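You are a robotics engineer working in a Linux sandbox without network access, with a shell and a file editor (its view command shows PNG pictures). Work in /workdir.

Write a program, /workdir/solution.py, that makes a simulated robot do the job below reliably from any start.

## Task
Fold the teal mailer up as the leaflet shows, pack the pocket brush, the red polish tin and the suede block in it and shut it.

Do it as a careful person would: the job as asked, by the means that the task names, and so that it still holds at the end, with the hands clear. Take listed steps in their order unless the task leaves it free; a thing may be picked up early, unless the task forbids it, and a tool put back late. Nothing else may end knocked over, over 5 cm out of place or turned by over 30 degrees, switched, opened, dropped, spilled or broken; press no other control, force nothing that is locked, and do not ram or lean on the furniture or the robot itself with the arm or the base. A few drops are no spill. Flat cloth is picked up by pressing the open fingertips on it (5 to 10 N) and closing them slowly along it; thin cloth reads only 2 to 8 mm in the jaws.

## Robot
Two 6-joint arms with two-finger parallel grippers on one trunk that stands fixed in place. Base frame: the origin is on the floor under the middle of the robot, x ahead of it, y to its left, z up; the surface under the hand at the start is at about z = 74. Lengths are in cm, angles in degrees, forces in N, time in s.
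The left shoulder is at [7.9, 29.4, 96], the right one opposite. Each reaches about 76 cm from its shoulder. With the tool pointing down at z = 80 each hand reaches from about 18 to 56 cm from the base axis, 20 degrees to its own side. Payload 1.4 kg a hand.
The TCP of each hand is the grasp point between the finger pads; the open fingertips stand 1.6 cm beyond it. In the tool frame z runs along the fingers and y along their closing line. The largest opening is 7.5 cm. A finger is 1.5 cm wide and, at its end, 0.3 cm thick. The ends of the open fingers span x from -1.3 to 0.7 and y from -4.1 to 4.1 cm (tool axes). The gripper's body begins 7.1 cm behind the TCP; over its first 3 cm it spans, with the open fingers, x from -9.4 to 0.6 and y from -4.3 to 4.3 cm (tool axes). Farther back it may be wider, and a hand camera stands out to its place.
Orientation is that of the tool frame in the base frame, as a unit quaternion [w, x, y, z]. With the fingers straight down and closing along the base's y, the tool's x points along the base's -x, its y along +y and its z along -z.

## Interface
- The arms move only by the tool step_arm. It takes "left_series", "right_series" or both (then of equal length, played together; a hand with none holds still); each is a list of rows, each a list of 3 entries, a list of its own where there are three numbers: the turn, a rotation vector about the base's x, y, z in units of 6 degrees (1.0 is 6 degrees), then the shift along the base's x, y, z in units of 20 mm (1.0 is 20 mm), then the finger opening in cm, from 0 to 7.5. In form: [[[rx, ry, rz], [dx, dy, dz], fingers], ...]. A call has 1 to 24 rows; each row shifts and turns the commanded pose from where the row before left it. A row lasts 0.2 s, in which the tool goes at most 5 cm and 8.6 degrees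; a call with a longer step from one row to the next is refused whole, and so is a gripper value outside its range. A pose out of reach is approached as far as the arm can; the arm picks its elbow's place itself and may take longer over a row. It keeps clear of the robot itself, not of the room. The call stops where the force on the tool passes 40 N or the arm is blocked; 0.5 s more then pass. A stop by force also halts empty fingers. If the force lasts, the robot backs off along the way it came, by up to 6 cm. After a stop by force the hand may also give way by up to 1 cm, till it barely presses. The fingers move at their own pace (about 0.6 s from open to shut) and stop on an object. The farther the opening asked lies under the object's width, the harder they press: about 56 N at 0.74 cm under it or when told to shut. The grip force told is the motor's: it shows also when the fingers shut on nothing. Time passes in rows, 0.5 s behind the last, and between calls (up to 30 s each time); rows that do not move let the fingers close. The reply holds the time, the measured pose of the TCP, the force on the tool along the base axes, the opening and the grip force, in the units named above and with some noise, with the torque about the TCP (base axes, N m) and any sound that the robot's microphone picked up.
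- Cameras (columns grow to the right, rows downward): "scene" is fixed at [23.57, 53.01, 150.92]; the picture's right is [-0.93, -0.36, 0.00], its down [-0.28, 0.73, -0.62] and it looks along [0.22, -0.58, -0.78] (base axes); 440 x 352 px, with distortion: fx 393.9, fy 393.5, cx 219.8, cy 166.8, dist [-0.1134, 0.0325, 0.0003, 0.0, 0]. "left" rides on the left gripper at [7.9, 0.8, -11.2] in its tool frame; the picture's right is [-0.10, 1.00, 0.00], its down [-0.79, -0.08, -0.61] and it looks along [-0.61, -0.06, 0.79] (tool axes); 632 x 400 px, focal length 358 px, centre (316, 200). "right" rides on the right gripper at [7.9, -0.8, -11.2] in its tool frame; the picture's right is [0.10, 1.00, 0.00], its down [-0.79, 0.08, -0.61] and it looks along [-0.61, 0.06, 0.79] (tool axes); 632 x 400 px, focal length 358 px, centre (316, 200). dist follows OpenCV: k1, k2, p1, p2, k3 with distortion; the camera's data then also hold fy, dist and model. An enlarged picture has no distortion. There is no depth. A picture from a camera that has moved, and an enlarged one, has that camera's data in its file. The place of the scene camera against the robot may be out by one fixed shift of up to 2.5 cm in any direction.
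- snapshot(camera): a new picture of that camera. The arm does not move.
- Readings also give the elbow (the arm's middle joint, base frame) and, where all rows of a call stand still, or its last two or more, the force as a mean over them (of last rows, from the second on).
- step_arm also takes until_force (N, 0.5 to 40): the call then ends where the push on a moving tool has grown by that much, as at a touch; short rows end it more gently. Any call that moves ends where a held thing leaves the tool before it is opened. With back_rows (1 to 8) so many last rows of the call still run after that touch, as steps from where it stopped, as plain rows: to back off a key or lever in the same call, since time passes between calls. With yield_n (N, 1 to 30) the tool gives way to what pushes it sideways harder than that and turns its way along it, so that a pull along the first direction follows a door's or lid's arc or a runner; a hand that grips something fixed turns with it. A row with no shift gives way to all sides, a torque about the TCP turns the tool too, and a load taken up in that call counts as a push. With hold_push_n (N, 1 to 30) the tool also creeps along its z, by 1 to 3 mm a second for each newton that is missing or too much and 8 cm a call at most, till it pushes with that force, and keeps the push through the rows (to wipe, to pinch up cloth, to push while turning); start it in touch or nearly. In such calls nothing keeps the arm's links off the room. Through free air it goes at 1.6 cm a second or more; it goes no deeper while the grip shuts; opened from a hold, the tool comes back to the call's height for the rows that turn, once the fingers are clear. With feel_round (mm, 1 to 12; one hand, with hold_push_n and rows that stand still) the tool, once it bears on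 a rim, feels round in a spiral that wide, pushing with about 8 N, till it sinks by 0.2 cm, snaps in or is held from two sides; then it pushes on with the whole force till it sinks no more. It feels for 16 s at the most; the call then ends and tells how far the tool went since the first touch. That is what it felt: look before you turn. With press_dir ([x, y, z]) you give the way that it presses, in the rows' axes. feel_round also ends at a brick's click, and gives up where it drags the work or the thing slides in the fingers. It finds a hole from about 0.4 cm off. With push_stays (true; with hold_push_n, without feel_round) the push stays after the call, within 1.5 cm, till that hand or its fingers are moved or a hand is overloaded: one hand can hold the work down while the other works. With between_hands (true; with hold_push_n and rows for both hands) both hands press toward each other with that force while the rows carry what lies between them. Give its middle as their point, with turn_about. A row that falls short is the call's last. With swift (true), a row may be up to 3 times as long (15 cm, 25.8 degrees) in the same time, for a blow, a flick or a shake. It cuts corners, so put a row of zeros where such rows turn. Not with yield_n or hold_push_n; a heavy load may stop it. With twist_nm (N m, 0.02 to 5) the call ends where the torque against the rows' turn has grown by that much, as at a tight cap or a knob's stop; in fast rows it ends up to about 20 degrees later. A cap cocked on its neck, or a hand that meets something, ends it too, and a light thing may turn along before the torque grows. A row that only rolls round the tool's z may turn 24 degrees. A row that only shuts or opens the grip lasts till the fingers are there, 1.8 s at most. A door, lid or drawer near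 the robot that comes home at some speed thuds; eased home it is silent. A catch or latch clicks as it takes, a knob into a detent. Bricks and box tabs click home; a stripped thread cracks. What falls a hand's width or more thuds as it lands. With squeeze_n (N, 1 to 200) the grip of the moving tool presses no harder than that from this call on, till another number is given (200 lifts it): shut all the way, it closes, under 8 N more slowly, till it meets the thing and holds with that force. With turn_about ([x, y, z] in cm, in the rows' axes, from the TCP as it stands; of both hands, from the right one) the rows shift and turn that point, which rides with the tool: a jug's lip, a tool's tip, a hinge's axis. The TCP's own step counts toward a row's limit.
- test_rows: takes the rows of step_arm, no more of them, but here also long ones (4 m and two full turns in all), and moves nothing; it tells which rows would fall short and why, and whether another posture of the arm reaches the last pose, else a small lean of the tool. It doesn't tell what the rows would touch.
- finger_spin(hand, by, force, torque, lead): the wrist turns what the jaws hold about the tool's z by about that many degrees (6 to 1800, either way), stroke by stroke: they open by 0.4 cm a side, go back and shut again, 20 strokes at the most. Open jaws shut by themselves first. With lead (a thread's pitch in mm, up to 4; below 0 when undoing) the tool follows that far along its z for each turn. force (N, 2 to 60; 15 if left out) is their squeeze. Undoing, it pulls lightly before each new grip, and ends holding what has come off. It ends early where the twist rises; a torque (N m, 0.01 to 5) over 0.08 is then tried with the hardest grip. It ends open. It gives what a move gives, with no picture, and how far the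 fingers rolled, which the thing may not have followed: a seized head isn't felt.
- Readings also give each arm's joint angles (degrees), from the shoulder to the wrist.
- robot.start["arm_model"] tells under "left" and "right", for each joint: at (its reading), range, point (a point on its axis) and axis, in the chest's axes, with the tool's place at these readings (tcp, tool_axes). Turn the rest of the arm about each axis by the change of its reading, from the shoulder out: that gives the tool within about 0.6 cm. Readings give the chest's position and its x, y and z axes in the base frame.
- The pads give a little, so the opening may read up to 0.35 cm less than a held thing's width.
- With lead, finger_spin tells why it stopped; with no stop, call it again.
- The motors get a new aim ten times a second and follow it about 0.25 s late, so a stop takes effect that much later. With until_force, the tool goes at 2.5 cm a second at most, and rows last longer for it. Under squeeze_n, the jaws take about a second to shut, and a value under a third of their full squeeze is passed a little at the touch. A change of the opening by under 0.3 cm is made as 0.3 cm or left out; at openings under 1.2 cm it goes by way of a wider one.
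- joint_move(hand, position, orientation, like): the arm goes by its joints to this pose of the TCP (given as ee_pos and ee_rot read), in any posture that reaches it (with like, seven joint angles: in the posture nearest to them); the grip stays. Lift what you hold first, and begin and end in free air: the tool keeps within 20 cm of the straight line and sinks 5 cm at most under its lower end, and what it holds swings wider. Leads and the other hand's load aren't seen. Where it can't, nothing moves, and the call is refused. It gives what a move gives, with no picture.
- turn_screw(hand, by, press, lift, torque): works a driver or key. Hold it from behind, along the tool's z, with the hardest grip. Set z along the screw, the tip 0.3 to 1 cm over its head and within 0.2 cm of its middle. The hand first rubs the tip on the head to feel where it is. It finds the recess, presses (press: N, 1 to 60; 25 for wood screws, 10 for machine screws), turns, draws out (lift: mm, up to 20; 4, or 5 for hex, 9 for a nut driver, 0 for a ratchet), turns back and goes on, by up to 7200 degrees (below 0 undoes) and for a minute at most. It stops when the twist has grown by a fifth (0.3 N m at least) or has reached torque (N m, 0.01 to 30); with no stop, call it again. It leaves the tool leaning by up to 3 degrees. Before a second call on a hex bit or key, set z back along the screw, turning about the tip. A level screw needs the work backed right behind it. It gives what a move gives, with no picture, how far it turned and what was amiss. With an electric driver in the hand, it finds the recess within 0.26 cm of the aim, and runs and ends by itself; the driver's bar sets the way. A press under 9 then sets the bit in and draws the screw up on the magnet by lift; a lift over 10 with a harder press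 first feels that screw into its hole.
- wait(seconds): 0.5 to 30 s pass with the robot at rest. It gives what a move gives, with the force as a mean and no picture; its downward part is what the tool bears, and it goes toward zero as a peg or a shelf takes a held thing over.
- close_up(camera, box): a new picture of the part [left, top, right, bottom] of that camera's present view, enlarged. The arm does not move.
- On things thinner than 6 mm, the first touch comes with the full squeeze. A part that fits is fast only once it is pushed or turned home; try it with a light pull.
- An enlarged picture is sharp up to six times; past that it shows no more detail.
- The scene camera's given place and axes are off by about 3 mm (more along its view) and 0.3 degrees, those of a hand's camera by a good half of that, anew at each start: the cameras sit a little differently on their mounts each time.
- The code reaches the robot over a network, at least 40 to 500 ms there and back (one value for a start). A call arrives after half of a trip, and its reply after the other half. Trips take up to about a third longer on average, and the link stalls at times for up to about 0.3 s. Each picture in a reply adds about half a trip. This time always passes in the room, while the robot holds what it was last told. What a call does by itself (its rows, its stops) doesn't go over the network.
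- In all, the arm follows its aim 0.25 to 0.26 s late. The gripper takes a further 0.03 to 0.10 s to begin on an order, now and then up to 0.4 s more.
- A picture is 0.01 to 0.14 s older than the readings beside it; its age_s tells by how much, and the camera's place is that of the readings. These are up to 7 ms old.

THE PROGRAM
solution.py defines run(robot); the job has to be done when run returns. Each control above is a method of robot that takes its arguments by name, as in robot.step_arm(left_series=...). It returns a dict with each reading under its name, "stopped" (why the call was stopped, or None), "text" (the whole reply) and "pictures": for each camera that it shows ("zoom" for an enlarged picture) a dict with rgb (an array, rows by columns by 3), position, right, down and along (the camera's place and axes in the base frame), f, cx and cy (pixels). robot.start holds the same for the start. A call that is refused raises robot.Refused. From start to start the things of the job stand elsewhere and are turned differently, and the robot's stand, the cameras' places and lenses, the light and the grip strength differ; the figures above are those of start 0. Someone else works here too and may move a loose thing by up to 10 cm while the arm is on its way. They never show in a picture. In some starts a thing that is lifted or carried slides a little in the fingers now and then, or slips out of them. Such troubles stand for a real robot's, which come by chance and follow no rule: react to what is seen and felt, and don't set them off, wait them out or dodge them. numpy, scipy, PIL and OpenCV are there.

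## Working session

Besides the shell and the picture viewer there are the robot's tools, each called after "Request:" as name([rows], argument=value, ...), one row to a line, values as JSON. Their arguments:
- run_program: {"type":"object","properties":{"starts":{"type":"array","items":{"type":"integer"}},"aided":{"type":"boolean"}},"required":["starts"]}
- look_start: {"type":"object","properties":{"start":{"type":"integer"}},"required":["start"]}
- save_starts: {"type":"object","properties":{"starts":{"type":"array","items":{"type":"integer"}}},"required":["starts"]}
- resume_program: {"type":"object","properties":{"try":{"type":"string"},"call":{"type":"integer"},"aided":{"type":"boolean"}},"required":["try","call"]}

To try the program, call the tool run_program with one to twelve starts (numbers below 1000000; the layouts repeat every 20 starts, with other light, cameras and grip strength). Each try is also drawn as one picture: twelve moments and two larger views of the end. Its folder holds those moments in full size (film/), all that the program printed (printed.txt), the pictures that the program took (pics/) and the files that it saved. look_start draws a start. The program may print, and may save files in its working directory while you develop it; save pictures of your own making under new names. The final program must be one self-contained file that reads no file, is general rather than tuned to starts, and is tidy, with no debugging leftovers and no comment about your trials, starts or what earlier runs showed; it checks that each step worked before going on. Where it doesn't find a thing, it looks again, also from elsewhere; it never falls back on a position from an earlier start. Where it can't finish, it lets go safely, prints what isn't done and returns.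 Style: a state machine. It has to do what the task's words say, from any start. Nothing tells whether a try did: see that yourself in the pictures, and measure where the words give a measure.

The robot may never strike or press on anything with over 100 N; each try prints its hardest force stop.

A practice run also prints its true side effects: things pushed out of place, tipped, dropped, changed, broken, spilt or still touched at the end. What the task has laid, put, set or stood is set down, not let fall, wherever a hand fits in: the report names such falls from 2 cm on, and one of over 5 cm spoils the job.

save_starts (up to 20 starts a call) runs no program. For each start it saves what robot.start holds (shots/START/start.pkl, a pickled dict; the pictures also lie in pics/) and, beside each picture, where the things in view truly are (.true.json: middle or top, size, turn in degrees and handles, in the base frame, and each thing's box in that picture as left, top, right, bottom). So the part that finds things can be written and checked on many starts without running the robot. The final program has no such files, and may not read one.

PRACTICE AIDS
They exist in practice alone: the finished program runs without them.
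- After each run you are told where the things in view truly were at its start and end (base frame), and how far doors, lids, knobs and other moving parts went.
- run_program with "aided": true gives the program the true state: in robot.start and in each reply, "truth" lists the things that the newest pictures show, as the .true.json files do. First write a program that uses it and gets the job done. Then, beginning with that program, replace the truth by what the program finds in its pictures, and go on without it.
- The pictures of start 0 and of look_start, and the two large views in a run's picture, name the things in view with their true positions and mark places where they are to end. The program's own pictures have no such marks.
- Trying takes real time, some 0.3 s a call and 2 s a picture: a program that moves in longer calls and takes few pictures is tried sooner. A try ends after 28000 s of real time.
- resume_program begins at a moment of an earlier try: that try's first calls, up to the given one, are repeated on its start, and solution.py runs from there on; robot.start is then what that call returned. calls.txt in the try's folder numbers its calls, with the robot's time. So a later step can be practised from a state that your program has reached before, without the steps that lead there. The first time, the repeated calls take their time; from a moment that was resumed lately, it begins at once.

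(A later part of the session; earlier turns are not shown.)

View /workdir/runs/069_start9/film.png

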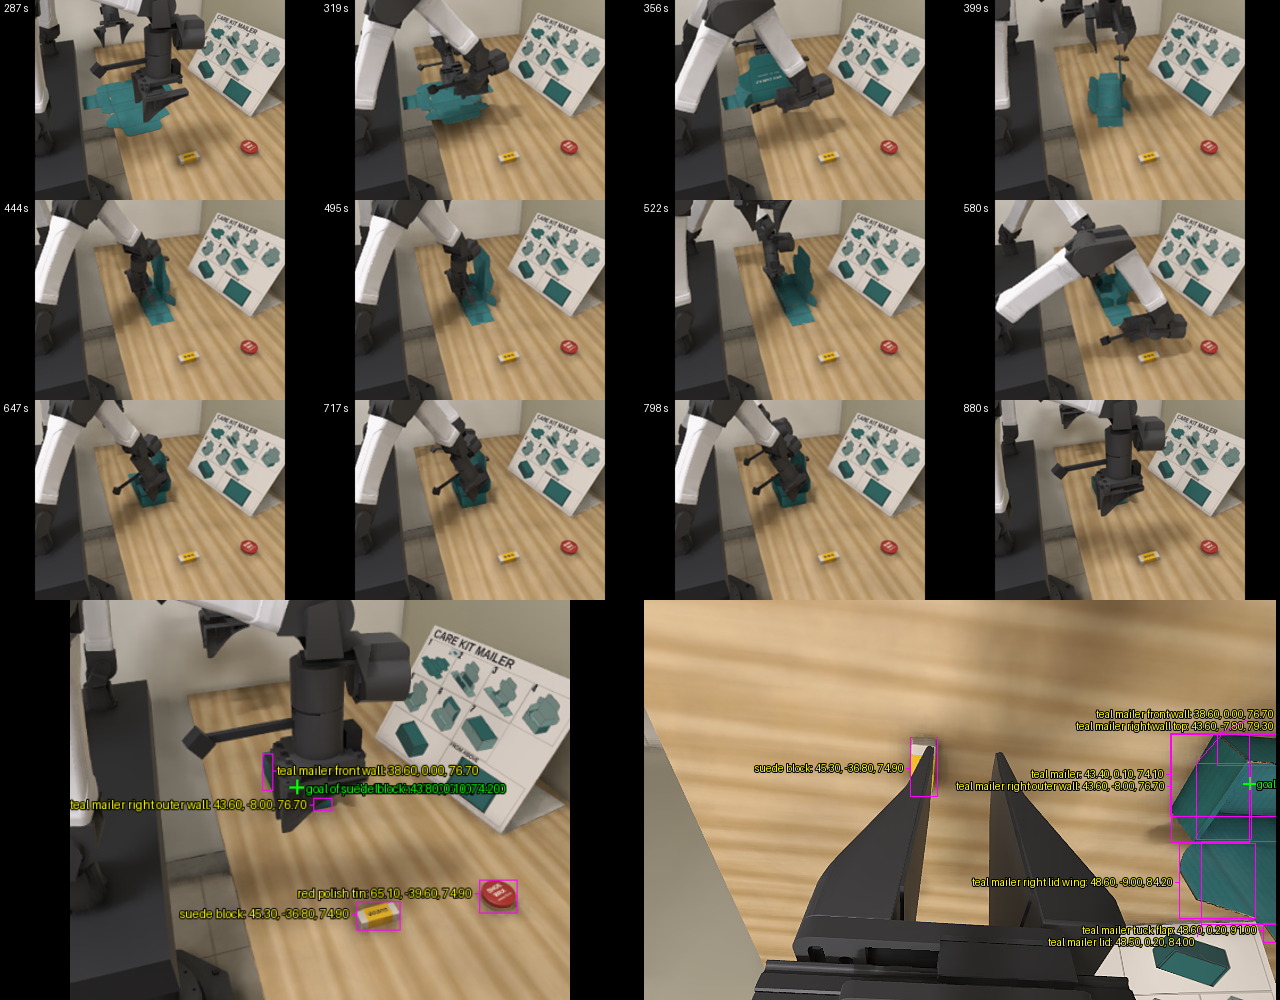

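```bash
cd /workdir; cat dev/src/a_base.py dev/src/b_mailer.py dev/src/c_room.py
```

```text
"""Folds the teal mailer, packs brush, tin and block in it and shuts it.

Lengths are in cm and angles in degrees. A pose is (place, rotation matrix); a hand's place is the
point between its fingertips. The mailer's frame stands in the middle of its floor, with x toward
the lid and z up.
"""
import itertools
from collections import Counter, namedtuple
from contextlib import suppress

import cv2
import numpy as np
from scipy.ndimage import distance_transform_edt, map_coordinates
from scipy.optimize import least_squares, minimize
from scipy.spatial import cKDTree
from scipy.spatial.distance import cdist
from scipy.spatial.transform import Rotation

TABLE = 74.0
LEFT, RIGHT = 1, -1
SIDE_NAME = {LEFT: 'left', RIGHT: 'right'}
X, Y, Z = np.eye(3)


class Setback(Exception):
    """A step did not work."""


class Halted(Setback):
    """The robot stopped short of what it was told."""


# ---------------------------------------------------------------- geometry

def sin(angle):
    return np.sin(np.radians(angle))


def cos(angle):
    return np.cos(np.radians(angle))


def bearing(vector):
    return np.degrees(np.arctan2(vector[1], vector[0]))


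def wrapped(angle):
    return (angle + 180) % 360 - 180


def vec(*coordinates):
    return np.array(coordinates, float)


def level(angle):
    """The level direction with this bearing."""
    return vec(cos(angle), sin(angle), 0)


def unit(vector):
    return np.asarray(vector, float) / np.linalg.norm(vector)


def turn(vector):
    """Rotation matrix of a rotation vector."""
    return cv2.Rodrigues(np.radians(np.asarray(vector, float)))[0]


def turn_between(start, end):
    """Rotation vector that takes one orientation to another."""
    return Rotation.from_matrix(end @ start.T).as_rotvec(degrees=True)


def pointing(fingers, camera):
    """Orientation of a hand whose fingers point one way and whose camera stands out the other."""
    z = unit(fingers)
    x = unit(camera - z * (z @ camera))
    return np.column_stack([x, np.cross(z, x), z])


def slanted(toward, angle, camera):
    """Orientation of a hand that points down with its wrist leaning one way by the angle."""
    return pointing(-toward * sin(angle) - Z * cos(angle), camera)


def leaning(along_x, along_y, camera):
    """Orientation of a hand that points down with its wrist leaning toward x and y by these angles."""
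    return pointing(-np.array([sin(along_x) / cos(along_x), sin(along_y) / cos(along_y), 1]), camera)


# ---------------------------------------------------------------- arms

FINGERTIP = np.array([0, 0, 1.6])
WRIST_TO_TCP = np.array([4.4, 0, 16.64])
FLANGE = np.array([[0, 0, 1], [0, 1, 0], [-1, 0, 0]], float)
JOINT_LOW = np.array([-148, -88, 2, -88, 2, -118.0])
JOINT_HIGH = np.array([173, 118, 175, 88, 178, 118.0])
JOINT_PLAY = np.array([0.27, 0.85, 0.47, 0.35, 0.42, 0.41])
JOINT_STIFFNESS = np.radians([80, 80, 80, 12, 11, 10]) * 100  # N cm a degree
OPEN = 7.5
NO_PUSH = np.zeros(3)
FULL_SQUEEZE = 200

# A stop on a hand's way; what is left out stays as it was. The push is the force to exert there.
Stop = namedtuple('Stop', 'place R opening push', defaults=[None] * 4)
PAUSE = Stop()


def shoulder(side):
    return np.array([6.0, 30.0 * side, 96.0])


def arm_chain(side, q):
    """Elbow, forearm's end, wrist, TCP and tool orientation at these joint angles."""
    R = turn(-side * q[0] * Z)
    place = shoulder(side) + R @ [2, 0, 0]
    R = R @ turn(q[1] * Y)
    elbow = place + R @ [0, 0, 26.4]
    R = R @ turn((q[2] - 90) * Y)
    forearm = elbow + R @ [24.5, 0, 6]
    R = R @ turn(q[3] * Y)
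    wrist = forearm + R @ [7.4, 0, 0]
    R = R @ turn(side * (q[4] - 90) * Z) @ turn(-side * q[5] * X) @ FLANGE
    return elbow, forearm, wrist, wrist + R @ WRIST_TO_TCP, R


def arm_joints(side, tcp, R):
    """Joint angles that give this pose of the TCP, or None where it is out of reach."""
    wrist = tcp - R @ WRIST_TO_TCP - shoulder(side)
    swing = bearing(wrist)
    M = turn(-swing * Z) @ R @ FLANGE.T
    yaw = np.degrees(np.arcsin(np.clip(M[1, 0], -1, 1)))
    pitch = (bearing([M[0, 0], -M[2, 0]]) + 90) % 360 - 90
    roll = bearing(((turn(pitch * Y) @ turn(yaw * Z)).T @ M)[1:, 1])
    out, up = np.hypot(*wrist[:2]) - 2 - 7.4 * cos(pitch), wrist[2] + 7.4 * sin(pitch)
    upper, lower = 26.4, np.hypot(24.5, 6)
    stretch = (out ** 2 + up ** 2 - upper ** 2 - lower ** 2) / (2 * upper * lower)
    if abs(stretch) > 1:
        return None
    bend = np.degrees(np.arccos(stretch))
    lift = bearing([up, out]) - bearing([upper + lower * cos(bend), lower * sin(bend)])
    elbow = bend + bearing([24.5, 6])
    return np.array([-side * swing, lift, elbow, pitch - lift - elbow + 90, 90 + side * yaw, -side * roll])


class Hand:
    """One arm: what it reads, what it was told, and by how much its readings are off."""

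    def __init__(self, side, reply):
        self.side, self.name = side, SIDE_NAME[side]
        self.errors = np.zeros(15)  # joint zeros, shoulder's shift and turn, camera's turn
        self.finger = 0.0  # where on the closing line pushes act
        self.adrift = False  # whether a stop has left it unsure what the arm was last told
        self.read(reply)
        self.rest()
        self.opening = min(self.gap, OPEN)

    def read(self, reply):
        rotation = Rotation.from_quat(np.roll(reply[f'{self.name}_ee_rot'], -1)).as_matrix()
        self.reading = np.array(reply[f'{self.name}_ee_pos'], float), rotation
        self.posture = [float(angle) for angle in reply[f'{self.name}_joint angles']]
        self.q = arm_joints(self.side, *self.reading)
        if self.q is None:
            self.q = np.delete(self.posture, 2)
        self.gap = float(reply[f'{self.name}_finger_gap'])
        self.force = np.array(reply[f'{self.name}_contact_force'], float)

    def rest(self):
        """Takes the arm's present place as its aim."""
        self.aim, self.told, self.play, self.push = self.q.copy(), self.reading, np.zeros(6), NO_PUSH

    def pose_at(self, q, errors=None):
        errors = self.errors if errors is None else errors
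        *_, tcp, R = arm_chain(self.side, q + errors[:6])
        lean, root = turn(errors[9:12]), shoulder(self.side)
        return root + errors[6:9] + lean @ (tcp + R @ FINGERTIP - root), lean @ R

    def joints_for(self, place, R, margin=1.0):
        """Readings at which the fingertips truly have this pose, or None."""
        back, root = turn(-self.errors[9:12]), shoulder(self.side)
        q = arm_joints(self.side, root + back @ (place - R @ FINGERTIP - root - self.errors[6:9]), back @ R)
        if q is None:
            return None
        q -= self.errors[:6]
        return q if np.all(q > JOINT_LOW + margin) and np.all(q < JOINT_HIGH - margin) else None

    def joints_near(self, place, R, q):
        """Like joints_for, but at a joint's end the hand may lean a little otherwise; q lies close by."""
        def miss(angles):
            reached, reached_R = self.pose_at(angles)
            return np.append(100 * (reached - place), turn_between(R, reached_R))

        exact = self.joints_for(place, R)
        if exact is not None:
            return exact
        low, high = np.maximum(JOINT_LOW + 1, [-180, -180, 18, -180, -180, -180]), JOINT_HIGH - 1
        near = least_squares(miss, np.clip(q, low, high), bounds=(low, high), xtol=1e-4)
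        if np.linalg.norm(near.fun) > 12:
            raise Setback(f'the {self.name} hand does not reach {np.round(place)}')
        return near.x

    @property
    def pose(self):
        return self.pose_at(self.q)

    @property
    def goal(self):
        return self.pose_at(self.aim)

    def levers(self, q, finger=0.0):
        """How far a fingertip moves for a radian of each joint; finger is its place on the closing line."""
        def tip(angles):
            place, R = self.pose_at(angles)
            return place + finger * R[:, 1]
        return np.array([tip(q + 0.01 * step) - tip(q) for step in np.eye(6)]) / np.radians(0.01)

    @property
    def felt(self):
        """The force that the fingertip exerts, from how far the joints lag behind what they were told."""
        told = arm_joints(self.side, *self.told)
        lag = (self.aim if told is None else told) - self.q
        levers = self.levers(self.q, self.finger) / (JOINT_STIFFNESS * JOINT_PLAY)[:, None]
        return np.linalg.lstsq(levers, lag / JOINT_PLAY, rcond=None)[0]

    def order(self, q, push):
        """The pose to ask for so that the arm gets to q, led by as much as its joints stick and give."""
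        give = self.levers(q, self.finger) @ push / JOINT_STIFFNESS if push.any() else 0
        return arm_chain(self.side, np.clip(q + self.play + give, JOINT_LOW + 0.5, JOINT_HIGH - 0.5))[3:]

    def row(self, q, opening, push):
        """The row of step_arm for these joint angles; what is too long for one row is left for the next."""
        self.play = np.clip(self.play + 8 * (q - self.aim), -JOINT_PLAY, JOINT_PLAY)
        tcp, R = self.order(q, push)
        shift, twist = tcp - self.told[0], turn_between(self.told[1], R)
        share = 1 / max(1, np.linalg.norm(shift) / 4.9, np.linalg.norm(twist) / 8.4)
        self.told = self.told[0] + shift * share, turn(twist * share) @ self.told[1]
        self.aim, self.opening, self.push = q, opening, push
        return [list(twist * share / 6), list(shift * share / 2), float(opening)]

    def line(self, stops, pace, swivel=6.0):
        """(joints, opening, push) for each row of a straight way through the stops."""
        q, (place, R), opening, push, way = self.aim, self.goal, self.opening, self.push, []
        for stop in stops:
            end, end_R, opening, end_push = (old if new is None else new
                                             for old, new in zip((place, R, opening, push), stop))
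            twist = turn_between(R, end_R)
            count = max(np.linalg.norm(end - place) / pace, np.linalg.norm(twist) / swivel)
            count = max(1, int(np.ceil(max(count, np.linalg.norm(end_push - push) / 3) - 0.05)))
            for share in np.arange(1, count + 1) / count:
                q = self.joints_near(place + (end - place) * share, turn(twist * share) @ R, q)
                way.append((q, opening, push + (end_push - push) * share))
            place, R, push = end, end_R, end_push
        return way

    def swing(self, ends, opening):
        """Like line, but straight in the joints from one set of angles to the next: for free air."""
        way = []
        for start, end in zip([self.aim] + ends, ends):
            poses = [self.pose_at(q) for q in np.linspace(start, end, 9)]
            count = 8 * max(max(np.linalg.norm(b[0] - a[0]) / 3.2, np.linalg.norm(turn_between(a[1], b[1])) / 6.4)
                            for a, b in zip(poses, poses[1:]))
            way += [(q, opening, NO_PUSH) for q in np.linspace(start, end, 2 + int(count))[1:]]
        return way

    def compliance(self, direction):
        """By how much the fingertip gives way to a newton along the direction."""
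        levers = self.levers(self.q, self.finger) @ direction
        return levers @ np.radians(levers / JOINT_STIFFNESS)


class Body:
    """Both arms."""

    def __init__(self, robot):
        self.robot = robot
        self.hands = {side: Hand(side, robot.start) for side in (LEFT, RIGHT)}
        self.clicks = 0

    def play(self, ways, **options):
        """Plays the ways of one or both hands together."""
        length = max(map(len, ways.values()))
        for first in range(0, length, 24):
            series = {f'{hand.name}_series': [hand.row(*way[min(i, len(way) - 1)])
                                              for i in range(first, min(first + 24, length))]
                      for hand, way in ways.items()}
            try:
                reply = self.robot.step_arm(**series, **options)
            except self.robot.Refused as refusal:
                self.halt(refusal)
            self.clicks += 'click' in str(reply.get('heard'))
            for hand in self.hands.values():
                hand.read(reply)
            stopped = reply['stopped'] or next((reply[key] for key in reply if 'out of reach' in key), None)
            if stopped:
                self.halt(stopped)

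    def halt(self, reason):
        for hand in self.hands.values():
            hand.rest()
            hand.adrift = True
        raise Halted(str(reason))

    def anchor(self, hand):
        """Tells the arm outright, in free air, the pose that the rows should have added up to."""
        with suppress(self.robot.Refused):
            hand.read(self.robot.joint_move(hand=hand.name, position=hand.told[0].tolist(), like=hand.posture,
                                            orientation=np.roll(Rotation.from_matrix(hand.told[1]).as_quat(), 1).tolist()))
            hand.adrift = False

# ---------------------------------------------------------------- the mailer's shape

CARD = 0.16


def mirrored(points):
    return points + [(x, -y) for x, y in points[::-1]]


def part(side, name):
    return f'{SIDE_NAME[side]} {name}'


def build_panels():
    """name -> (parent, point on the crease, direction from the crease outward, outline) on the flat blank."""
    notch = [(-10.01 + 1.05 * cos(angle), 1.05 * sin(angle)) for angle in (15, 45, 70, 90)]
    corner = [(22.0 + 2.1 * sin(angle), 4.72 + 2.1 * cos(angle)) for angle in (0, 22, 45, 68, 90)]
    ear = [(5.1, 7.84), (5.1, 11.85), (5.5, 12.22), (8.3, 12.22), (9.75, 9.75), (9.85, 7.84)]
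    wing = [(10.25, 7.25), (10.3, 7.8), (10.55, 8.5), (11.37, 9.6), (12.68, 10.69), (14.15, 11.62),
            (17.45, 11.62), (18.95, 7.25)]
    panels = {
        'floor': (None, None, None, mirrored([(-4.85, 8.08), (4.85, 8.08)])),
        'front': ('floor', -4.85 * X, -X, mirrored(notch + [(-10.01, 7.84), (-4.85, 7.84)])),
        'back': ('floor', 4.85 * X, X, mirrored([(4.85, 7.84), (10.04, 7.84)])),
        'lid': ('back', 10.04 * X, X, mirrored([(10.04, 7.25), (19.43, 7.25)])),
        'tuck': ('lid', 19.43 * X, X, mirrored([(19.43, 6.82)] + corner)),
    }
    for side in (LEFT, RIGHT):
        for name, parent, y, outline in (
                ('outer', 'floor', 8.08, [(-4.9, 8.08), (-4.9, 13.28), (4.9, 13.28), (4.9, 8.08)]),
                ('top', part(side, 'outer'), 13.28, [(-4.62, 13.28), (-4.6, 13.77), (4.6, 13.77), (4.62, 13.28)]),
                ('inner', part(side, 'top'), 13.77, [(-4.6, 13.77), (-4.32, 18.76), (4.32, 18.76), (4.6, 13.77)]),
                ('front ear', 'front', 7.84, [(-x, y) for x, y in ear]),
                ('back ear', 'back', 7.84, ear),
                ('wing', 'lid', 7.25, wing)):
            panels[part(side, name)] = parent, side * y * Y, side * Y, [(x, side * y) for x, y in outline]
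    return panels


PANELS = build_panels()
CREASES = list(PANELS)[1:]


def panel_frames(folds):
    """name -> (R, shift) that carry a point of the flat blank to its folded place in the mailer's frame."""
    frames = {'floor': (np.eye(3), CARD / 2 * Z)}
    for name in CREASES:
        parent, crease, outward, _ = PANELS[name]
        R, shift = frames[parent]
        own = turn(np.array([outward[1], -outward[0], 0]) * folds.get(name, 0.0))
        frames[name] = R @ own, shift + R @ (crease - own @ crease)
    return frames


def outline_samples(spacing):
    """Panel index, place and outward direction of points along every panel's outline."""
    samples = []
    for index, (*_, outline) in enumerate(PANELS.values()):
        corners = np.array([(x, y, 0) for x, y in outline])
        following = np.roll(corners, -1, axis=0)
        normal = unit(np.cross(corners, following).sum(axis=0))
        for start, end in zip(corners, following):
            count = round(np.linalg.norm(end - start) / spacing)
            samples += [(index, start + (end - start) * (i + 0.5) / count, unit(np.cross(end - start, normal)))
                        for i in range(count)]
    return [np.array(column) for column in zip(*samples)]


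def face_samples(spacing):
    """Panel index and place of points all over the panels."""
    samples = [(index, (x, y, 0)) for index, (*_, outline) in enumerate(PANELS.values())
               for x in np.arange(-10, 25, spacing) for y in np.arange(-20, 20, spacing)
               if cv2.pointPolygonTest(np.float32(outline), (x, y), False) > 0]
    return [np.concatenate(pair) for pair in zip(zip(*samples), outline_samples(spacing))]


def blank_map():
    """Index of the panel at each millimetre of the flat blank, which lies in the map's middle."""
    panels = np.full((600, 600), -1, np.int16)
    for index, (*_, outline) in enumerate(PANELS.values()):
        cv2.fillPoly(panels, [np.int32(np.round(np.array(outline)[:, ::-1] * 10 + 300))], index)
    return panels


CARD_PANEL, CARD_PLACE = face_samples(1.25)
EDGE_SPACING = 0.5
EDGE_PANEL, EDGE_PLACE, EDGE_OUT = outline_samples(EDGE_SPACING)
CORNER_PANEL = np.array([index for index, (*_, outline) in enumerate(PANELS.values()) for _ in outline])
CORNER_PLACE = np.array([(x, y, 0) for *_, outline in PANELS.values() for x, y in outline])
BLANK_MAP = blank_map()


class Mailer:
    """Where the mailer lies (x, y, heading) and how far each of its creases is folded."""

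    def __init__(self, values):
        self.values = values
        self.place = np.array([self['x'], self['y'], TABLE + self['z']])
        self.axes = turn([self['roll'], self['pitch'], 0]) @ turn(self['heading'] * Z)
        turns, shifts = (np.array(column) for column in zip(*panel_frames(values).values()))
        self.turns, self.shifts = self.axes @ turns, self.place + shifts @ self.axes.T

    def __getitem__(self, name):
        return self.values.get(name, 0.0)

    def but(self, changes):
        return Mailer({**self.values, **changes})

    def moved(self, steps):
        return self.but({name: self[name] + step for name, step in steps.items()})

    def at(self, place):
        """A place in the mailer's frame, in the base frame."""
        return self.place + self.axes @ place

    def own(self, places):
        """Places in the base frame, in the mailer's frame."""
        return (places - self.place) @ self.axes

    def points(self, panel=CARD_PANEL, place=CARD_PLACE):
        """Where points of the flat blank now are."""
        return np.einsum('nij,nj->ni', self.turns[panel], place) + self.shifts[panel]

    def raised_points(self):
        points = self.points()
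        return points[points[:, 2] > TABLE + 0.6]

    def first_hit(self, eye, points):
        """How far behind each point the ray from the eye through it first meets card."""
        origin = np.einsum('jki,jk->ji', self.turns, eye - self.shifts)[:, None]
        rays = (points - eye) @ self.turns
        share = -origin[..., 2] / (rays[..., 2] + 1e-9)
        cells = np.clip((origin + share[..., None] * rays) * 10 + 300.5, 0, 599).astype(int)
        hit = (BLANK_MAP[cells[..., 0], cells[..., 1]] == np.arange(len(PANELS))[:, None]) & (share > 0)
        return (np.where(hit, share, np.inf).min(axis=0) - 1) * np.linalg.norm(points - eye, axis=1)

    def outlines(self):
        corners = self.points(CORNER_PANEL, CORNER_PLACE)
        return [corners[CORNER_PANEL == index] for index in range(len(PANELS))]

# ---------------------------------------------------------------- room between things

STAND_FRONT, STAND_TOP = 17.0, 88.0
# Balls (x, y, z, radius) in the tool frame that fill the gripper with its camera, and one finger.
GRIPPER_BALLS = np.array([(x, y, -8.5, 2.2) for x in (-7.5, -4.4, -1.3) for y in (-2.5, 0, 2.5)] + [
    (-4.4, 0, -12, 3.1), (-4.4, 0, -15.5, 3.3), (9.0, 0, -12.2, 2.4), (5, 0, -12.6, 1.6), (1, 0, -13, 1.6)])
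FINGER_BALLS = np.array([(0, 0.2, 1.0, 0.5), (-0.3, 0.3, -0.2, 0.7), (-1.8, 0.3, -0.6, 0.6), (-0.5, 0.5, -1.8, 0.9),
                         (-3.0, 0.5, -2.0, 0.8), (-0.6, 0.7, -3.5, 1.1), (-4.3, 0.7, -3.5, 1.0),
                         (-0.8, 1.0, -5.3, 1.4), (-4.0, 1.0, -5.3, 1.4), (-7.3, 1.0, -5.9, 1.2)])


def hand_balls(place, R, opening):
    fingers = FINGER_BALLS + [0, opening / 2, 0, 0]
    balls = np.vstack([GRIPPER_BALLS, fingers, fingers * [1, -1, 1, 1]])
    return np.column_stack([place + (balls[:, :3] - FINGERTIP) @ R.T, balls[:, 3]])


def arm_balls(hand, q, opening):
    q_true = q + hand.errors[:6]
    elbow, forearm, wrist, *_ = arm_chain(hand.side, q_true)
    R = turn(-hand.side * q_true[0] * Z) @ turn((q_true[1] + q_true[2] - 90) * Y)
    motor = R @ turn(q_true[3] * Y) @ Z
    links = [(*(wrist + out * motor), 3.7) for out in (0, 3.5, 6.5)]
    links += [(*((wrist + forearm) / 2 + 2 * motor), 4.0), (*elbow, 5.0)]
    links += [(*(forearm - back * R @ X), 4.0) for back in (0, 5, 10, 15, 20)]
    return np.vstack([hand_balls(*hand.pose_at(q), opening), links])


def room_between(balls, others):
    """Least distance between two sets of balls; the others may be bare points."""
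    if not len(others):
        return np.inf
    distances = cdist(balls[:, :3], others[:, :3]) - balls[:, 3:]
    return (distances - others[:, 3] if others.shape[1] > 3 else distances).min()


def room_to_stand(balls):
    beyond = np.maximum(balls[:, [0, 2]] - [STAND_FRONT, STAND_TOP], 0)
    return (np.linalg.norm(beyond, axis=1) - balls[:, 3]).min()


def room_to_table(balls):
    return (balls[:, 2] - balls[:, 3]).min() - TABLE


def joint_room(q):
    """How far, in degrees, the arm is from a joint's end or from being stretched out."""
    return min((q - JOINT_LOW).min(), (JOINT_HIGH - q).min(), (q[2] - 22) / 2.5)
```

```bash
cd /workdir; cat dev/src/d_sight.py dev/src/f_bench.py
```

```text
# ---------------------------------------------------------------- pictures

WOOD_COLOUR = np.array([1.25, 1.0, 0.66])
# From the hand's place: the corners of a finger and of the gripper's body, and the top of an open fingertip.
FINGER_CORNERS = [np.array(corners) for corners in (
    [(0.6, 0, 0), (0.6, 0.3, 0), (0.6, 1.0, -3.6), (0.6, 0, -3.6), (-0.6, 0, 0), (-4.0, 0, -3.6)],
    [(0.6, 1.0, -3.6), (0.6, 2.4, -7), (0.6, 2.0, -9), (0.6, 0, -9), (0.6, 0, -3.6), (-4.0, 0, -3.6), (-7, 0, -7)])]
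BODY_CORNERS = np.array([(x, y, z) for x, z in ((0.6, -7.8), (0.6, -12)) for y in (-5.6, 5.6)])
TIP_MARKS = np.array([(0.55, -3.93, 0), (0.55, 3.93, 0)])


def shot_axes(shot):
    return Rotation.from_matrix(np.column_stack([shot['right'], shot['down'], shot['along']])).as_matrix()


def fill(canvas, pixels):
    cv2.fillPoly(canvas, [np.int32(np.round(np.clip(pixels, -4000, 4000) * 16))], 1, shift=4)


def hull(pixels):
    return cv2.convexHull(np.float32(pixels))[:, 0]


def grown(mask, by):
    return cv2.dilate(np.uint8(mask), cv2.getStructuringElement(cv2.MORPH_ELLIPSE, (2 * by + 1,) * 2)) > 0


def sampled(image, pixels, order=0):
    return map_coordinates(image, [pixels[..., 1], pixels[..., 0]], order=order, cval=0)


class Camera:
    """The camera on a hand: its mount, its lens and its colour cast."""

    def __init__(self, hand, shot):
        tcp, R = hand.reading
        self.hand = hand
        self.mount = R.T @ (shot['position'] - tcp) - FINGERTIP
        self.axes = R.T @ shot_axes(shot)
        self.focal, self.centre = shot['f'], np.array([shot['cx'], shot['cy']]) - 0.5
        self.shift, self.gains = np.zeros(3), np.ones(3)

    def pixels(self, points):
        """Where points given in the camera's own axes show."""
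        return points[..., :2] / np.maximum(points[..., 2:], 1.0) * self.focal + self.centre

    def own_pixels(self, points, shift=None):
        """Where points that ride with the hand show."""
        return self.pixels((points - self.mount - (self.shift if shift is None else shift)) @ self.axes)

    def pose_at(self, q, errors=None):
        errors = self.hand.errors if errors is None else errors
        place, R = self.hand.pose_at(q, errors)
        return place + R @ (self.mount + self.shift), R @ turn(errors[12:]) @ self.axes

    def adjust(self, pictures):
        """Takes the colour cast from the table, and the mount's true place from the open fingertips."""
        wood = []
        for picture in pictures:
            pixels = picture.pixels(np.array([(x, y, TABLE) for x in range(30, 56) for y in range(-36, 37)], float))
            colours = np.column_stack([sampled(picture.rgb[..., i], pixels) for i in range(3)]).astype(float)
            wood.append(colours[(colours[:, 0] > np.maximum(colours[:, 1], 70)) & ~sampled(picture.hidden, pixels)])
        wood = np.vstack(wood)
        if len(wood):
            self.gains = WOOD_COLOUR / np.median(wood / np.maximum(wood[:, 1:2], 1), axis=0)
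        green = np.float32(np.percentile([picture.rgb[..., 1] for picture in pictures], 80, axis=0))
        tips = np.array([find_tip(green, pixel) for pixel in self.own_pixels(TIP_MARKS, np.zeros(3))])
        if np.isfinite(tips).all():
            self.shift = least_squares(lambda shift: (self.own_pixels(TIP_MARKS, shift) - tips).ravel(), np.zeros(3)).x


def find_tip(green, expected):
    """The pixel at the top of the dark fingertip that stands up near the expected one."""
    left, top = np.int32(expected) - 24
    patch = cv2.resize(green[top:top + 54, left:left + 48], None, fx=4, fy=4, interpolation=cv2.INTER_CUBIC)
    dark, light = np.percentile(patch[-30:], 12), np.median(patch[:40])
    _, labels = cv2.connectedComponents(np.uint8(patch < (dark + light) / 2))
    rows, columns = np.nonzero(labels == np.bincount(labels[-1], minlength=2)[1:].argmax() + 1)
    if light < 1.5 * dark + 10 or len(rows) < 500 or rows[12] < 4:
        return np.nan, np.nan
    return left + (columns[rows < rows[12] + 24].mean() + 0.5) / 4 - 0.5, top + rows[12] / 4 - 0.5


class Picture:
    """A picture of a hand's camera, sorted by colours."""

    def __init__(self, camera, shot, gap, other_arm):
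        R = shot_axes(shot) @ camera.axes.T
        q = arm_joints(camera.hand.side, shot['position'] - R @ (camera.mount + FINGERTIP), R)
        self.camera, self.q = camera, camera.hand.q if q is None else q
        self.rgb, self.gap, self.other_arm = np.uint8(shot['rgb']), gap, other_arm
        self.develop()

    def develop(self):
        """Works the picture out with what is now known of its camera."""
        self.eye, self.axes = self.camera.pose_at(self.q)
        gripper, self.hidden = self.robot_masks()
        red, green, blue = cv2.split(cv2.GaussianBlur(np.float32(self.rgb * self.camera.gains), (0, 0), 0.7))
        cool, warm = (green - red) / (green + red + 12), (red - blue) / (red + blue + 12)
        light = (red + green + blue) / 3
        woody = (abs(cv2.blur(cool, (3, 3)) + 0.115) < 0.039) & (abs(cv2.blur(warm, (3, 3)) - 0.31) < 0.095)
        usual = np.percentile(light[woody & ~self.hidden], 65) if (woody & ~self.hidden).mean() > 0.02 else 130
        around = cv2.morphologyEx(np.minimum(light, np.float32(usual)), cv2.MORPH_CLOSE, np.ones((75, 75)))
        self.teal = (cool > 0.12) & ~gripper
        self.wood = woody & (light > 0.52 * around) & (light > 0.35 * usual) & ~self.hidden
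        self.red = (cool < -0.27) & (light > 0.2 * usual) & ~self.hidden
        self.yellow = (warm > 0.5) & (cool > -0.22) & (light > 0.27 * usual) & ~self.hidden
        self.dark = (light < 0.68 * usual) & ~(self.wood | self.teal | self.red | self.yellow | self.hidden)
        self.backdrop = (cool < 0.08) & (light > 0.45 * usual) & ~self.hidden
        self.tealness = (green - red) / np.float32(usual)
        self.evidence = cv2.resize(np.float32(self.teal) - self.backdrop, None, fx=0.5, fy=0.5,
                                   interpolation=cv2.INTER_AREA)

    def robot_masks(self):
        """Where the picture's own gripper shows, and where that or the other arm does."""
        gripper, arm = np.zeros((2, *self.rgb.shape[:2]), np.uint8)
        fill(gripper, hull(self.camera.own_pixels(BODY_CORNERS)))
        for corners, side in itertools.product(FINGER_CORNERS, (1, -1)):
            fill(gripper, hull(self.camera.own_pixels((corners + self.gap / 2 * Y) * [1, side, 1])))
        centres = (self.other_arm[:, :3] - self.eye) @ self.axes
        for centre, radius in zip(centres, self.other_arm[:, 3]):
            if centre[2] > radius + 2:
                size = self.camera.focal * (radius + 0.5) * np.linalg.norm(centre) / centre[2] ** 2
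                cv2.circle(arm, np.int32(self.camera.pixels(centre)).tolist(), int(size), 1, -1)
        return gripper > 0, grown(gripper, 4) | (arm > 0)

    def pixels(self, points):
        return self.camera.pixels((points - self.eye) @ self.axes)

    def screened(self, mailer, place):
        """Where the robot, or card that stands before this place, hides what lies there."""
        canvas = np.uint8(self.hidden)
        for outline, R, shift in zip(mailer.outlines(), mailer.turns, mailer.shifts):
            if ((self.eye - shift) @ R[:, 2]) * ((place - shift) @ R[:, 2]) < 0:
                fill(canvas, self.pixels(outline))
        return canvas > 0

    def ground(self, pixel, height=0.0):
        """The place at this height over the table that shows at the pixel."""
        ray = self.axes @ np.append((pixel - self.camera.centre) / self.camera.focal, 1)
        return self.eye + ray * (TABLE + height - self.eye[2]) / min(ray[2], -0.05)


# ---------------------------------------------------------------- following the mailer

def silhouette(picture, mailer, shape, scale, border=(0, 0)):
    canvas = np.zeros(shape, np.uint8)
    for outline in mailer.outlines():
        fill(canvas, (picture.pixels(outline) + 0.5) * scale - 0.5 + border)
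    return canvas


def aligned(picture, mailer, turns):
    """The mailer shifted, and turned by one of the turns, so that it best covers the picture's teal."""
    evidence = cv2.resize(picture.evidence, None, fx=0.5, fy=0.5, interpolation=cv2.INTER_AREA)
    border = np.array([60, 45])
    rows, columns = np.indices(2 * border[::-1] + 1)
    farness = np.hypot(columns - border[0], rows - border[1])
    options = []
    for twist in turns:
        turned = mailer.moved({'heading': twist})
        cover = silhouette(picture, turned, evidence.shape + 2 * border[::-1], 0.25, border)
        scores = cv2.matchTemplate(np.float32(cover), evidence, cv2.TM_CCORR) - farness
        row, column = np.unravel_index(scores.argmax(), scores.shape)
        options.append((scores.max() - abs(wrapped(twist)) / 10, twist, 4 * (border - [column, row])))
    _, twist, shift = max(options, key=lambda option: option[0])
    middle = mailer.points().mean(axis=0)
    step = picture.ground(picture.pixels(middle) + shift, middle[2] - TABLE) - middle
    return mailer.moved({'x': step[0], 'y': step[1], 'heading': twist})


class Edges:
    """The mailer's edges that a picture should show, each with the nearest one that it does show."""

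    def __init__(self, picture, mailer, reach):
        rays = picture.eye - mailer.points(EDGE_PANEL, EDGE_PLACE)
        facing = (rays * mailer.turns[EDGE_PANEL, :, 2]).sum(axis=1) / np.linalg.norm(rays, axis=1)
        before = mailer.first_hit(picture.eye, mailer.points(EDGE_PANEL, EDGE_PLACE - 0.15 * EDGE_OUT))
        beyond = mailer.first_hit(picture.eye, mailer.points(EDGE_PANEL, EDGE_PLACE + 0.4 * EDGE_OUT))
        keep = (abs(facing) > 0.12) & (before > -0.1) & (abs(beyond) > 0.15) & (rays @ picture.axes[:, 2] < -5)
        self.picture, self.panel, out = picture, EDGE_PANEL[keep], EDGE_OUT[keep]
        self.place = EDGE_PLACE[keep] + np.sign(facing[keep, None]) * CARD / 2 * Z
        self.outline = np.isinf(beyond[keep])

        pixels, ahead, outward = (picture.pixels(mailer.points(self.panel, self.place + 0.05 * step))
                                  for step in (0, np.cross(Z, out), out))
        across = (ahead - pixels)[:, ::-1] * [1, -1]
        across *= np.sign((across * (outward - pixels)).sum(axis=1, keepdims=True))
        self.across = across / (np.linalg.norm(across, axis=1, keepdims=True) + 1e-9)

        steps = np.arange(-reach - 4, reach + 5)
        line = pixels[:, None] + steps[:, None] * self.across[:, None]
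        tealness, teal, backdrop = (sampled(picture.tealness, line, 1), sampled(picture.teal, line),
                                    sampled(picture.backdrop, line))
        fall = np.pad(tealness[:, :-2] - tealness[:, 2:], ((0, 0), (1, 1)))
        fall = np.where(self.outline[:, None], fall, abs(fall))
        plausible = teal[:, 1:-7] & np.where(self.outline[:, None], backdrop[:, 8:], teal[:, 8:])
        peaks = plausible & (fall[:, 4:-4] >= fall[:, 3:-5]) & (fall[:, 4:-4] >= fall[:, 5:-3])
        best = (np.where(peaks, fall[:, 4:-4], 0) / (1 + (steps[4:-4] / reach) ** 2)).argmax(axis=1)
        index = np.arange(len(best))
        low, top, high = (fall[index, best + k] for k in (3, 4, 5))
        self.offset = best - reach + np.clip(0.5 * (low - high) / (low - 2 * top + high - 1e-9), -0.5, 0.5)
        self.target = pixels + self.offset[:, None] * self.across
        self.strength = np.where(peaks[index, best], top, 0)
        self.found = self.strength > 0.04
        known = teal | backdrop
        self.in_view = known[:, reach - 1] & known[:, reach + 9]

    def misses(self, mailer):
        """By how many pixels each edge of this mailer misses the one found for it."""
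        return ((self.picture.pixels(mailer.points(self.panel, self.place)) - self.target) * self.across).sum(axis=1)


def refined(pictures, mailer, spreads, reaches):
    """Fits the values named in spreads to the pictures' edges. Returns the mailer and the information on them."""
    prior = np.diag(1 / np.array(list(spreads.values())) ** 2)
    start, information = mailer, prior
    for reach in reaches:
        edges = [Edges(picture, mailer, reach) for picture in pictures]
        trust = np.concatenate([edge.found * np.where(edge.outline, 1, 0.4 * (reach < 8)) for edge in edges])
        misses, *nudged = (np.concatenate([edge.misses(option) for edge in edges])
                           for option in [mailer] + [mailer.moved({name: 0.01}) for name in spreads])
        slopes, scale = (np.array(nudged) - misses).T / 0.01, max(0.8, reach / 4)
        gone, step = np.array([mailer[name] - start[name] for name in spreads]), np.zeros(len(spreads))
        for _ in range(6):
            weights = trust / (1 + ((misses + slopes @ step) / scale) ** 2) / (2 * scale) ** 2
            information = slopes.T @ (slopes * weights[:, None]) + prior
            step = -np.linalg.solve(information, slopes.T @ (weights * misses) + prior @ gone)
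        mailer = mailer.moved(dict(zip(spreads, step)))
    return mailer, information


def match(pictures, mailer):
    """Length of the mailer's outline that the pictures confirm, and its share of what they could."""
    edges = [Edges(picture, mailer, 3) for picture in pictures]
    confirmed = sum((edge.outline & edge.found & (abs(edge.offset) < 2.5)).sum() for edge in edges)
    expected = sum((edge.outline & edge.in_view).sum() for edge in edges)
    return confirmed * EDGE_SPACING, confirmed / max(expected, confirmed, 1)


def agreement(picture, mailer):
    """How well the mailer explains the picture, in square centimetres."""
    per_cm = picture.camera.focal / 2 / np.linalg.norm(mailer.place - picture.eye)
    covered = (silhouette(picture, mailer, picture.evidence.shape, 0.5) * picture.evidence).sum() / per_cm ** 2
    edges = Edges(picture, mailer, 3)
    return covered + 0.6 * EDGE_SPACING * ((np.minimum(edges.strength / 0.12, 1) - 0.4) * edges.in_view).sum()


def tracked(pictures, mailer, ranges, loose):
    """The mailer fitted to the pictures.

    The creases in ranges may stand anywhere within theirs; the loose ones may be a little off.
    """
    spreads = {'x': 1.0, 'y': 1.0, 'heading': 3.0, **dict.fromkeys(loose, 2.5), **dict.fromkeys(ranges, 5.0)}
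    mailer, _ = refined(pictures, mailer, spreads, (20, 12, 7))
    for _ in range(2 if ranges else 0):
        for name, (low, high) in ranges.items():
            options = [mailer] + [mailer.but({name: angle}) for angle in np.arange(low, high + 1, 5.0)]
            mailer = max(options, key=lambda option: sum(agreement(picture, option) for picture in pictures))
        mailer, _ = refined(pictures, mailer, spreads, (10, 6))
    return refined(pictures, mailer, spreads, (4, 3))[0]


# ---------------------------------------------------------------- moving about and looking

GAZE = unit([-0.42, 0, 0.91])  # in tool axes: the middle of the part of a picture that the fingers leave free
WANTED_ROOM = 2.5
NO_POINTS = np.zeros((0, 3))

# How a hand holds the mailer: by which part, where the mailer then lay, and the function that lets go.
Hold = namedtuple('Hold', 'part mailer release')


def ramp(angles, values):
    return lambda angle: np.interp(angle, angles, values)


def value_at(angle, value):
    return value(angle) if callable(value) else value


def lowest_corner(R, opening=0.0):
    """How far the fingers reach below the hand's place."""
    return abs(R[2, 0]) * 0.6 + abs(R[2, 1]) * (opening / 2 + 0.25)


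class Arc(namedtuple('Arc', 'hinge start quarter radius R behind')):
    """The way of a fingertip that pushes a panel round its crease, from the start toward the quarter turn."""

    def outward(self, angle):
        return self.start * cos(angle) + self.quarter * sin(angle)

    def place(self, angle):
        return self.hinge + self.outward(angle) * value_at(angle, self.radius) - self.behind * self.outward(angle + 90)

    def stops(self, first, last, moment=0.0, inward=0.0, step=8):
        return [Stop(self.place(angle), value_at(angle, self.R), None,
                     value_at(angle, moment) / value_at(angle, self.radius) * self.outward(angle + 90)
                     - value_at(angle, inward) * self.outward(angle))
                for angle in np.linspace(first, last, 2 + int(abs(last - first) / (step + 0.1)))[1:]]


class Bench:
    """The robot at its table, with what it knows of the mailer and the things."""

    def __init__(self, robot):
        self.robot, self.body = robot, Body(robot)
        self.hands = self.body.hands
        self.cameras = {hand: Camera(hand, robot.start['pictures'][hand.name]) for hand in self.hands.values()}
        self.things, self.packed = things_to_pack(), []
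        self.mailer = self.table = None
        self.series = []  # of sightings of the flat blank
        self.lid_side = LEFT  # where the lid points while the first walls go up
        self.locked = set()  # creases that can move no more
        self.holds = {}  # hand -> Hold
        self.loads = {}  # hand -> (thing, its pose in the hand's frame)

    def other(self, hand):
        return self.hands[-hand.side]

    def busy(self, hand):
        return hand in self.holds or hand in self.loads

    def expect(self, folds):
        self.mailer = self.mailer.but(folds)

    # moves in the mailer's frame

    def placed(self, hand, stop):
        mailer = self.holds[hand].mailer if hand in self.holds else self.mailer
        place, R, opening, push = stop
        return Stop(None if place is None else mailer.at(place), None if R is None else mailer.axes @ R,
                    opening, None if push is None else mailer.axes @ push)

    def move(self, hand, *stops, pace=2.0, **options):
        """Straight through stops given in the base frame."""
        self.body.play({hand: hand.line(stops, pace)}, **options)

    def go(self, hand, *stops, pace=2.0, **options):
        """Straight through stops given in the mailer's frame."""
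        self.move(hand, *(self.placed(hand, stop) for stop in stops), pace=pace, **options)

    def fly(self, hand, place, R, opening):
        """Through free air to a pose given in the mailer's frame."""
        hand.finger = 0.0
        self.travel(hand, *self.placed(hand, Stop(place, R))[:2], opening)

    def back_off(self, hand, distance, rise=0.0):
        place, R = hand.goal
        self.move(hand, Stop(push=NO_PUSH), Stop(place + rise * Z), Stop(place + rise * Z - distance * R[:, 2]))

    def sweep(self, hand, arc, angles, moment, gain=0.4, most=14.0):
        """Pushes a panel along the arc, leg by leg; where the finger lags, it pushes harder and goes on from there."""
        more = 0.0
        for first, last in zip(angles, angles[1:]):
            for _ in range(4):
                self.go(hand, *arc.stops(first, last, lambda angle: max(0, value_at(angle, moment) + more)), pace=1.5)
                ahead, radius = self.mailer.axes @ arc.outward(last + 90), value_at(last, arc.radius)
                lag = (hand.goal[0] - hand.pose[0]) @ ahead
                usual = value_at(last, moment)
                more = np.clip(more + gain * lag / hand.compliance(ahead) * radius, -0.4 * usual, most)
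                if lag < 0.5 + 0.06 * radius or more == most:
                    break
                first = last - np.degrees((lag - 0.3) / radius)

    # ways through free air

    def surroundings(self, *left_out):
        """Like obstacles, but without the other arm and without the things named."""
        things = [thing.points() for thing in self.things if thing.pose and thing not in left_out]
        return NO_POINTS, self.mailer.raised_points() if self.mailer else NO_POINTS, np.vstack(things + [NO_POINTS])

    def obstacles(self, hand):
        other = self.other(hand)
        return (arm_balls(other, other.aim, other.opening),
                *self.surroundings(*(thing for thing, _ in self.loads.values()))[1:])

    def rooms(self, hand, q, opening, obstacles):
        """Room to the other arm, the card, the things, the stand, the table and what stands behind it."""
        balls = arm_balls(hand, q, opening)
        if hand in self.loads:
            (thing, held), (place, R) = self.loads[hand], hand.pose_at(q)
            corners = place + thing.points(held)[::3] @ R.T
            balls = np.vstack([balls, np.pad(corners, ((0, 0), (0, 1)))])
        arm, card, things = obstacles
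        return np.array([room_between(balls, arm) - 1, room_between(balls, card), room_between(balls, things) + 1,
                         room_to_stand(balls), room_to_table(balls), self.table.room(balls) if self.table else 9.0])

    def detours(self, hand, q):
        """Lists of joint angles to pass on leaving q or on coming to it, the plainest first."""
        place, R = hand.pose_at(q)
        out = hand.side * Y
        shifts = (6 * Z, -7 * R[:, 2], 9 * out, 7 * Z + 9 * out, 13 * Z, 5 * Z - 7 * X, 13 * Z + 13 * out)
        return [[]] + [[via] for via in (hand.joints_for(place + shift, R) for shift in shifts) if via is not None]

    def travel(self, hand, place, R, opening):
        """Takes the hand through free air to the pose."""
        end, other = hand.joints_near(place, R, hand.aim), self.other(hand)
        if not self.busy(other) and self.rooms(hand, end, opening, self.obstacles(hand))[0] < 2 * WANTED_ROOM:
            self.home(other)
        self.body.play({hand: self.clear_way(hand, end, opening)})
        if hand.adrift and hand not in self.loads:
            self.body.anchor(hand)

    def clear_way(self, hand, end, opening):
        """A way to these joint angles that keeps clear of everything."""
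        obstacles = self.obstacles(hand)
        wanted = np.minimum(WANTED_ROOM, np.minimum(self.rooms(hand, hand.aim, hand.opening, obstacles),
                                                    self.rooms(hand, end, opening, obstacles)) - 0.3)
        best = None
        pairs = sorted(itertools.product(enumerate(self.detours(hand, hand.aim)), enumerate(self.detours(hand, end))),
                       key=lambda pair: pair[0][0] + pair[1][0])
        for middle in ([], [hand.joints_for(*home_pose(hand))]):
            for (_, leaving), (_, coming) in pairs:
                way = hand.swing(leaving, hand.opening)
                way += hand.swing(leaving + middle + coming + [end], opening)[len(way):]
                rooms = np.min([self.rooms(hand, q, gap, obstacles) for q, gap, _ in way], axis=0)
                want = np.maximum(0, wanted - rooms)
                cost = want @ want + 0.01 * len(way)
                if best is None or cost < best[0]:
                    best = cost, way, want, rooms
                if not want.any():
                    return way
            if best[2].max() < 1:
                break
        _, way, want, rooms = best
        if np.any((want > 0.5) & (rooms < 0)):
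            raise Setback(f'no clear way for the {hand.name} hand')
        return way

    def home(self, hand):
        place, R = home_pose(hand)
        if np.linalg.norm(hand.goal[0] - place) > 1:
            self.travel(hand, place, R, hand.opening)

    # holding the mailer

    def take_hold(self, hand, held_part, release):
        self.holds[hand] = Hold(held_part, self.mailer, release)

    def holds_by(self, hand, held_part):
        return hand in self.holds and self.holds[hand].part == held_part

    def release(self, hand):
        if hand in self.holds:
            try:
                self.holds[hand].release(self, hand)
            finally:
                del self.holds[hand]

    # looking

    def picture(self, hand):
        other = self.other(hand)
        shot = self.robot.snapshot(camera=hand.name)['pictures'][hand.name]
        return Picture(self.cameras[hand], shot, hand.gap, arm_balls(other, other.q, other.gap))

    def viewpoint(self, hand, target, R, distance):
        """The pose with this orientation from which the camera sees the target, or None if it is not to be had."""
        place = target - R @ (distance * GAZE + self.cameras[hand].mount)
        q = hand.joints_for(place, R, margin=4)
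        if q is None or joint_room(q) < 4:
            return None
        rooms = self.rooms(hand, q, OPEN, self.obstacles(hand))
        return (place, R) if rooms[0 if self.busy(self.other(hand)) else 1:].min() > WANTED_ROOM else None

    def views(self, hand, target, distance, bearings, leans=(15, 25, 5, 35)):
        """Pictures of the target, one from each bearing (0 is the robot's side, 90 the hand's own) that can be had."""
        for angle in bearings:
            out = level(180 - hand.side * angle)
            poses = (self.viewpoint(hand, target, slanted(out, lean, out), distance + more)
                     for more in (0, 5) for lean in leans)
            pose = next(filter(None, poses), None)
            if pose:
                self.travel(hand, *pose, OPEN)
                yield self.picture(hand)

    def look(self, hand, ranges=None, bearings=(50,)):
        """Brings the mailer's place and folds up to date; ranges tells which creases may stand how far off."""
        points = self.mailer.points()
        middle = (points.min(axis=0) + points.max(axis=0)) / 2
        distance = 31 + 0.5 * (middle[2] - TABLE) + 0.2 * np.ptp(points, axis=0).max()
        spare = [angle for angle in (60, 25, 90, 0) if min(abs(angle - np.array(bearings))) > 12]
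        pictures = []
        for picture in self.views(hand, middle, distance, [*bearings, *spare]):
            pictures.append(picture)
            if len(pictures) >= len(bearings) and self.follow(pictures[-2:], ranges or {}):
                return
        if not (pictures and self.follow(pictures[-1:], ranges or {})):
            raise Setback('the mailer does not look as it should')

    def follow(self, pictures, ranges):
        """Fits the mailer to the pictures; tells whether it fits."""
        loose = [name for name in CREASES if self.mailer[name] and name not in self.locked]
        fits = []
        for turns in (None, range(-12, 13, 4), range(-90, 91, 6)):
            start = aligned(pictures[-1], aligned(pictures[-1], self.mailer, turns), (0,)) if turns else self.mailer
            fit = tracked(pictures, start, ranges, loose)
            fits.append((*match(pictures, fit), fit))
            if fits[-1][0] > 15 and fits[-1][1] > 0.85:
                break
        length, share, fit = max(fits, key=lambda entry: entry[0] * entry[1])
        if length > 15 and share > 0.65:
            self.mailer = fit
        return self.mailer is fit


def home_pose(hand):
    return vec(32, 34 * hand.side, 94), pointing(-Z, -X)
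```

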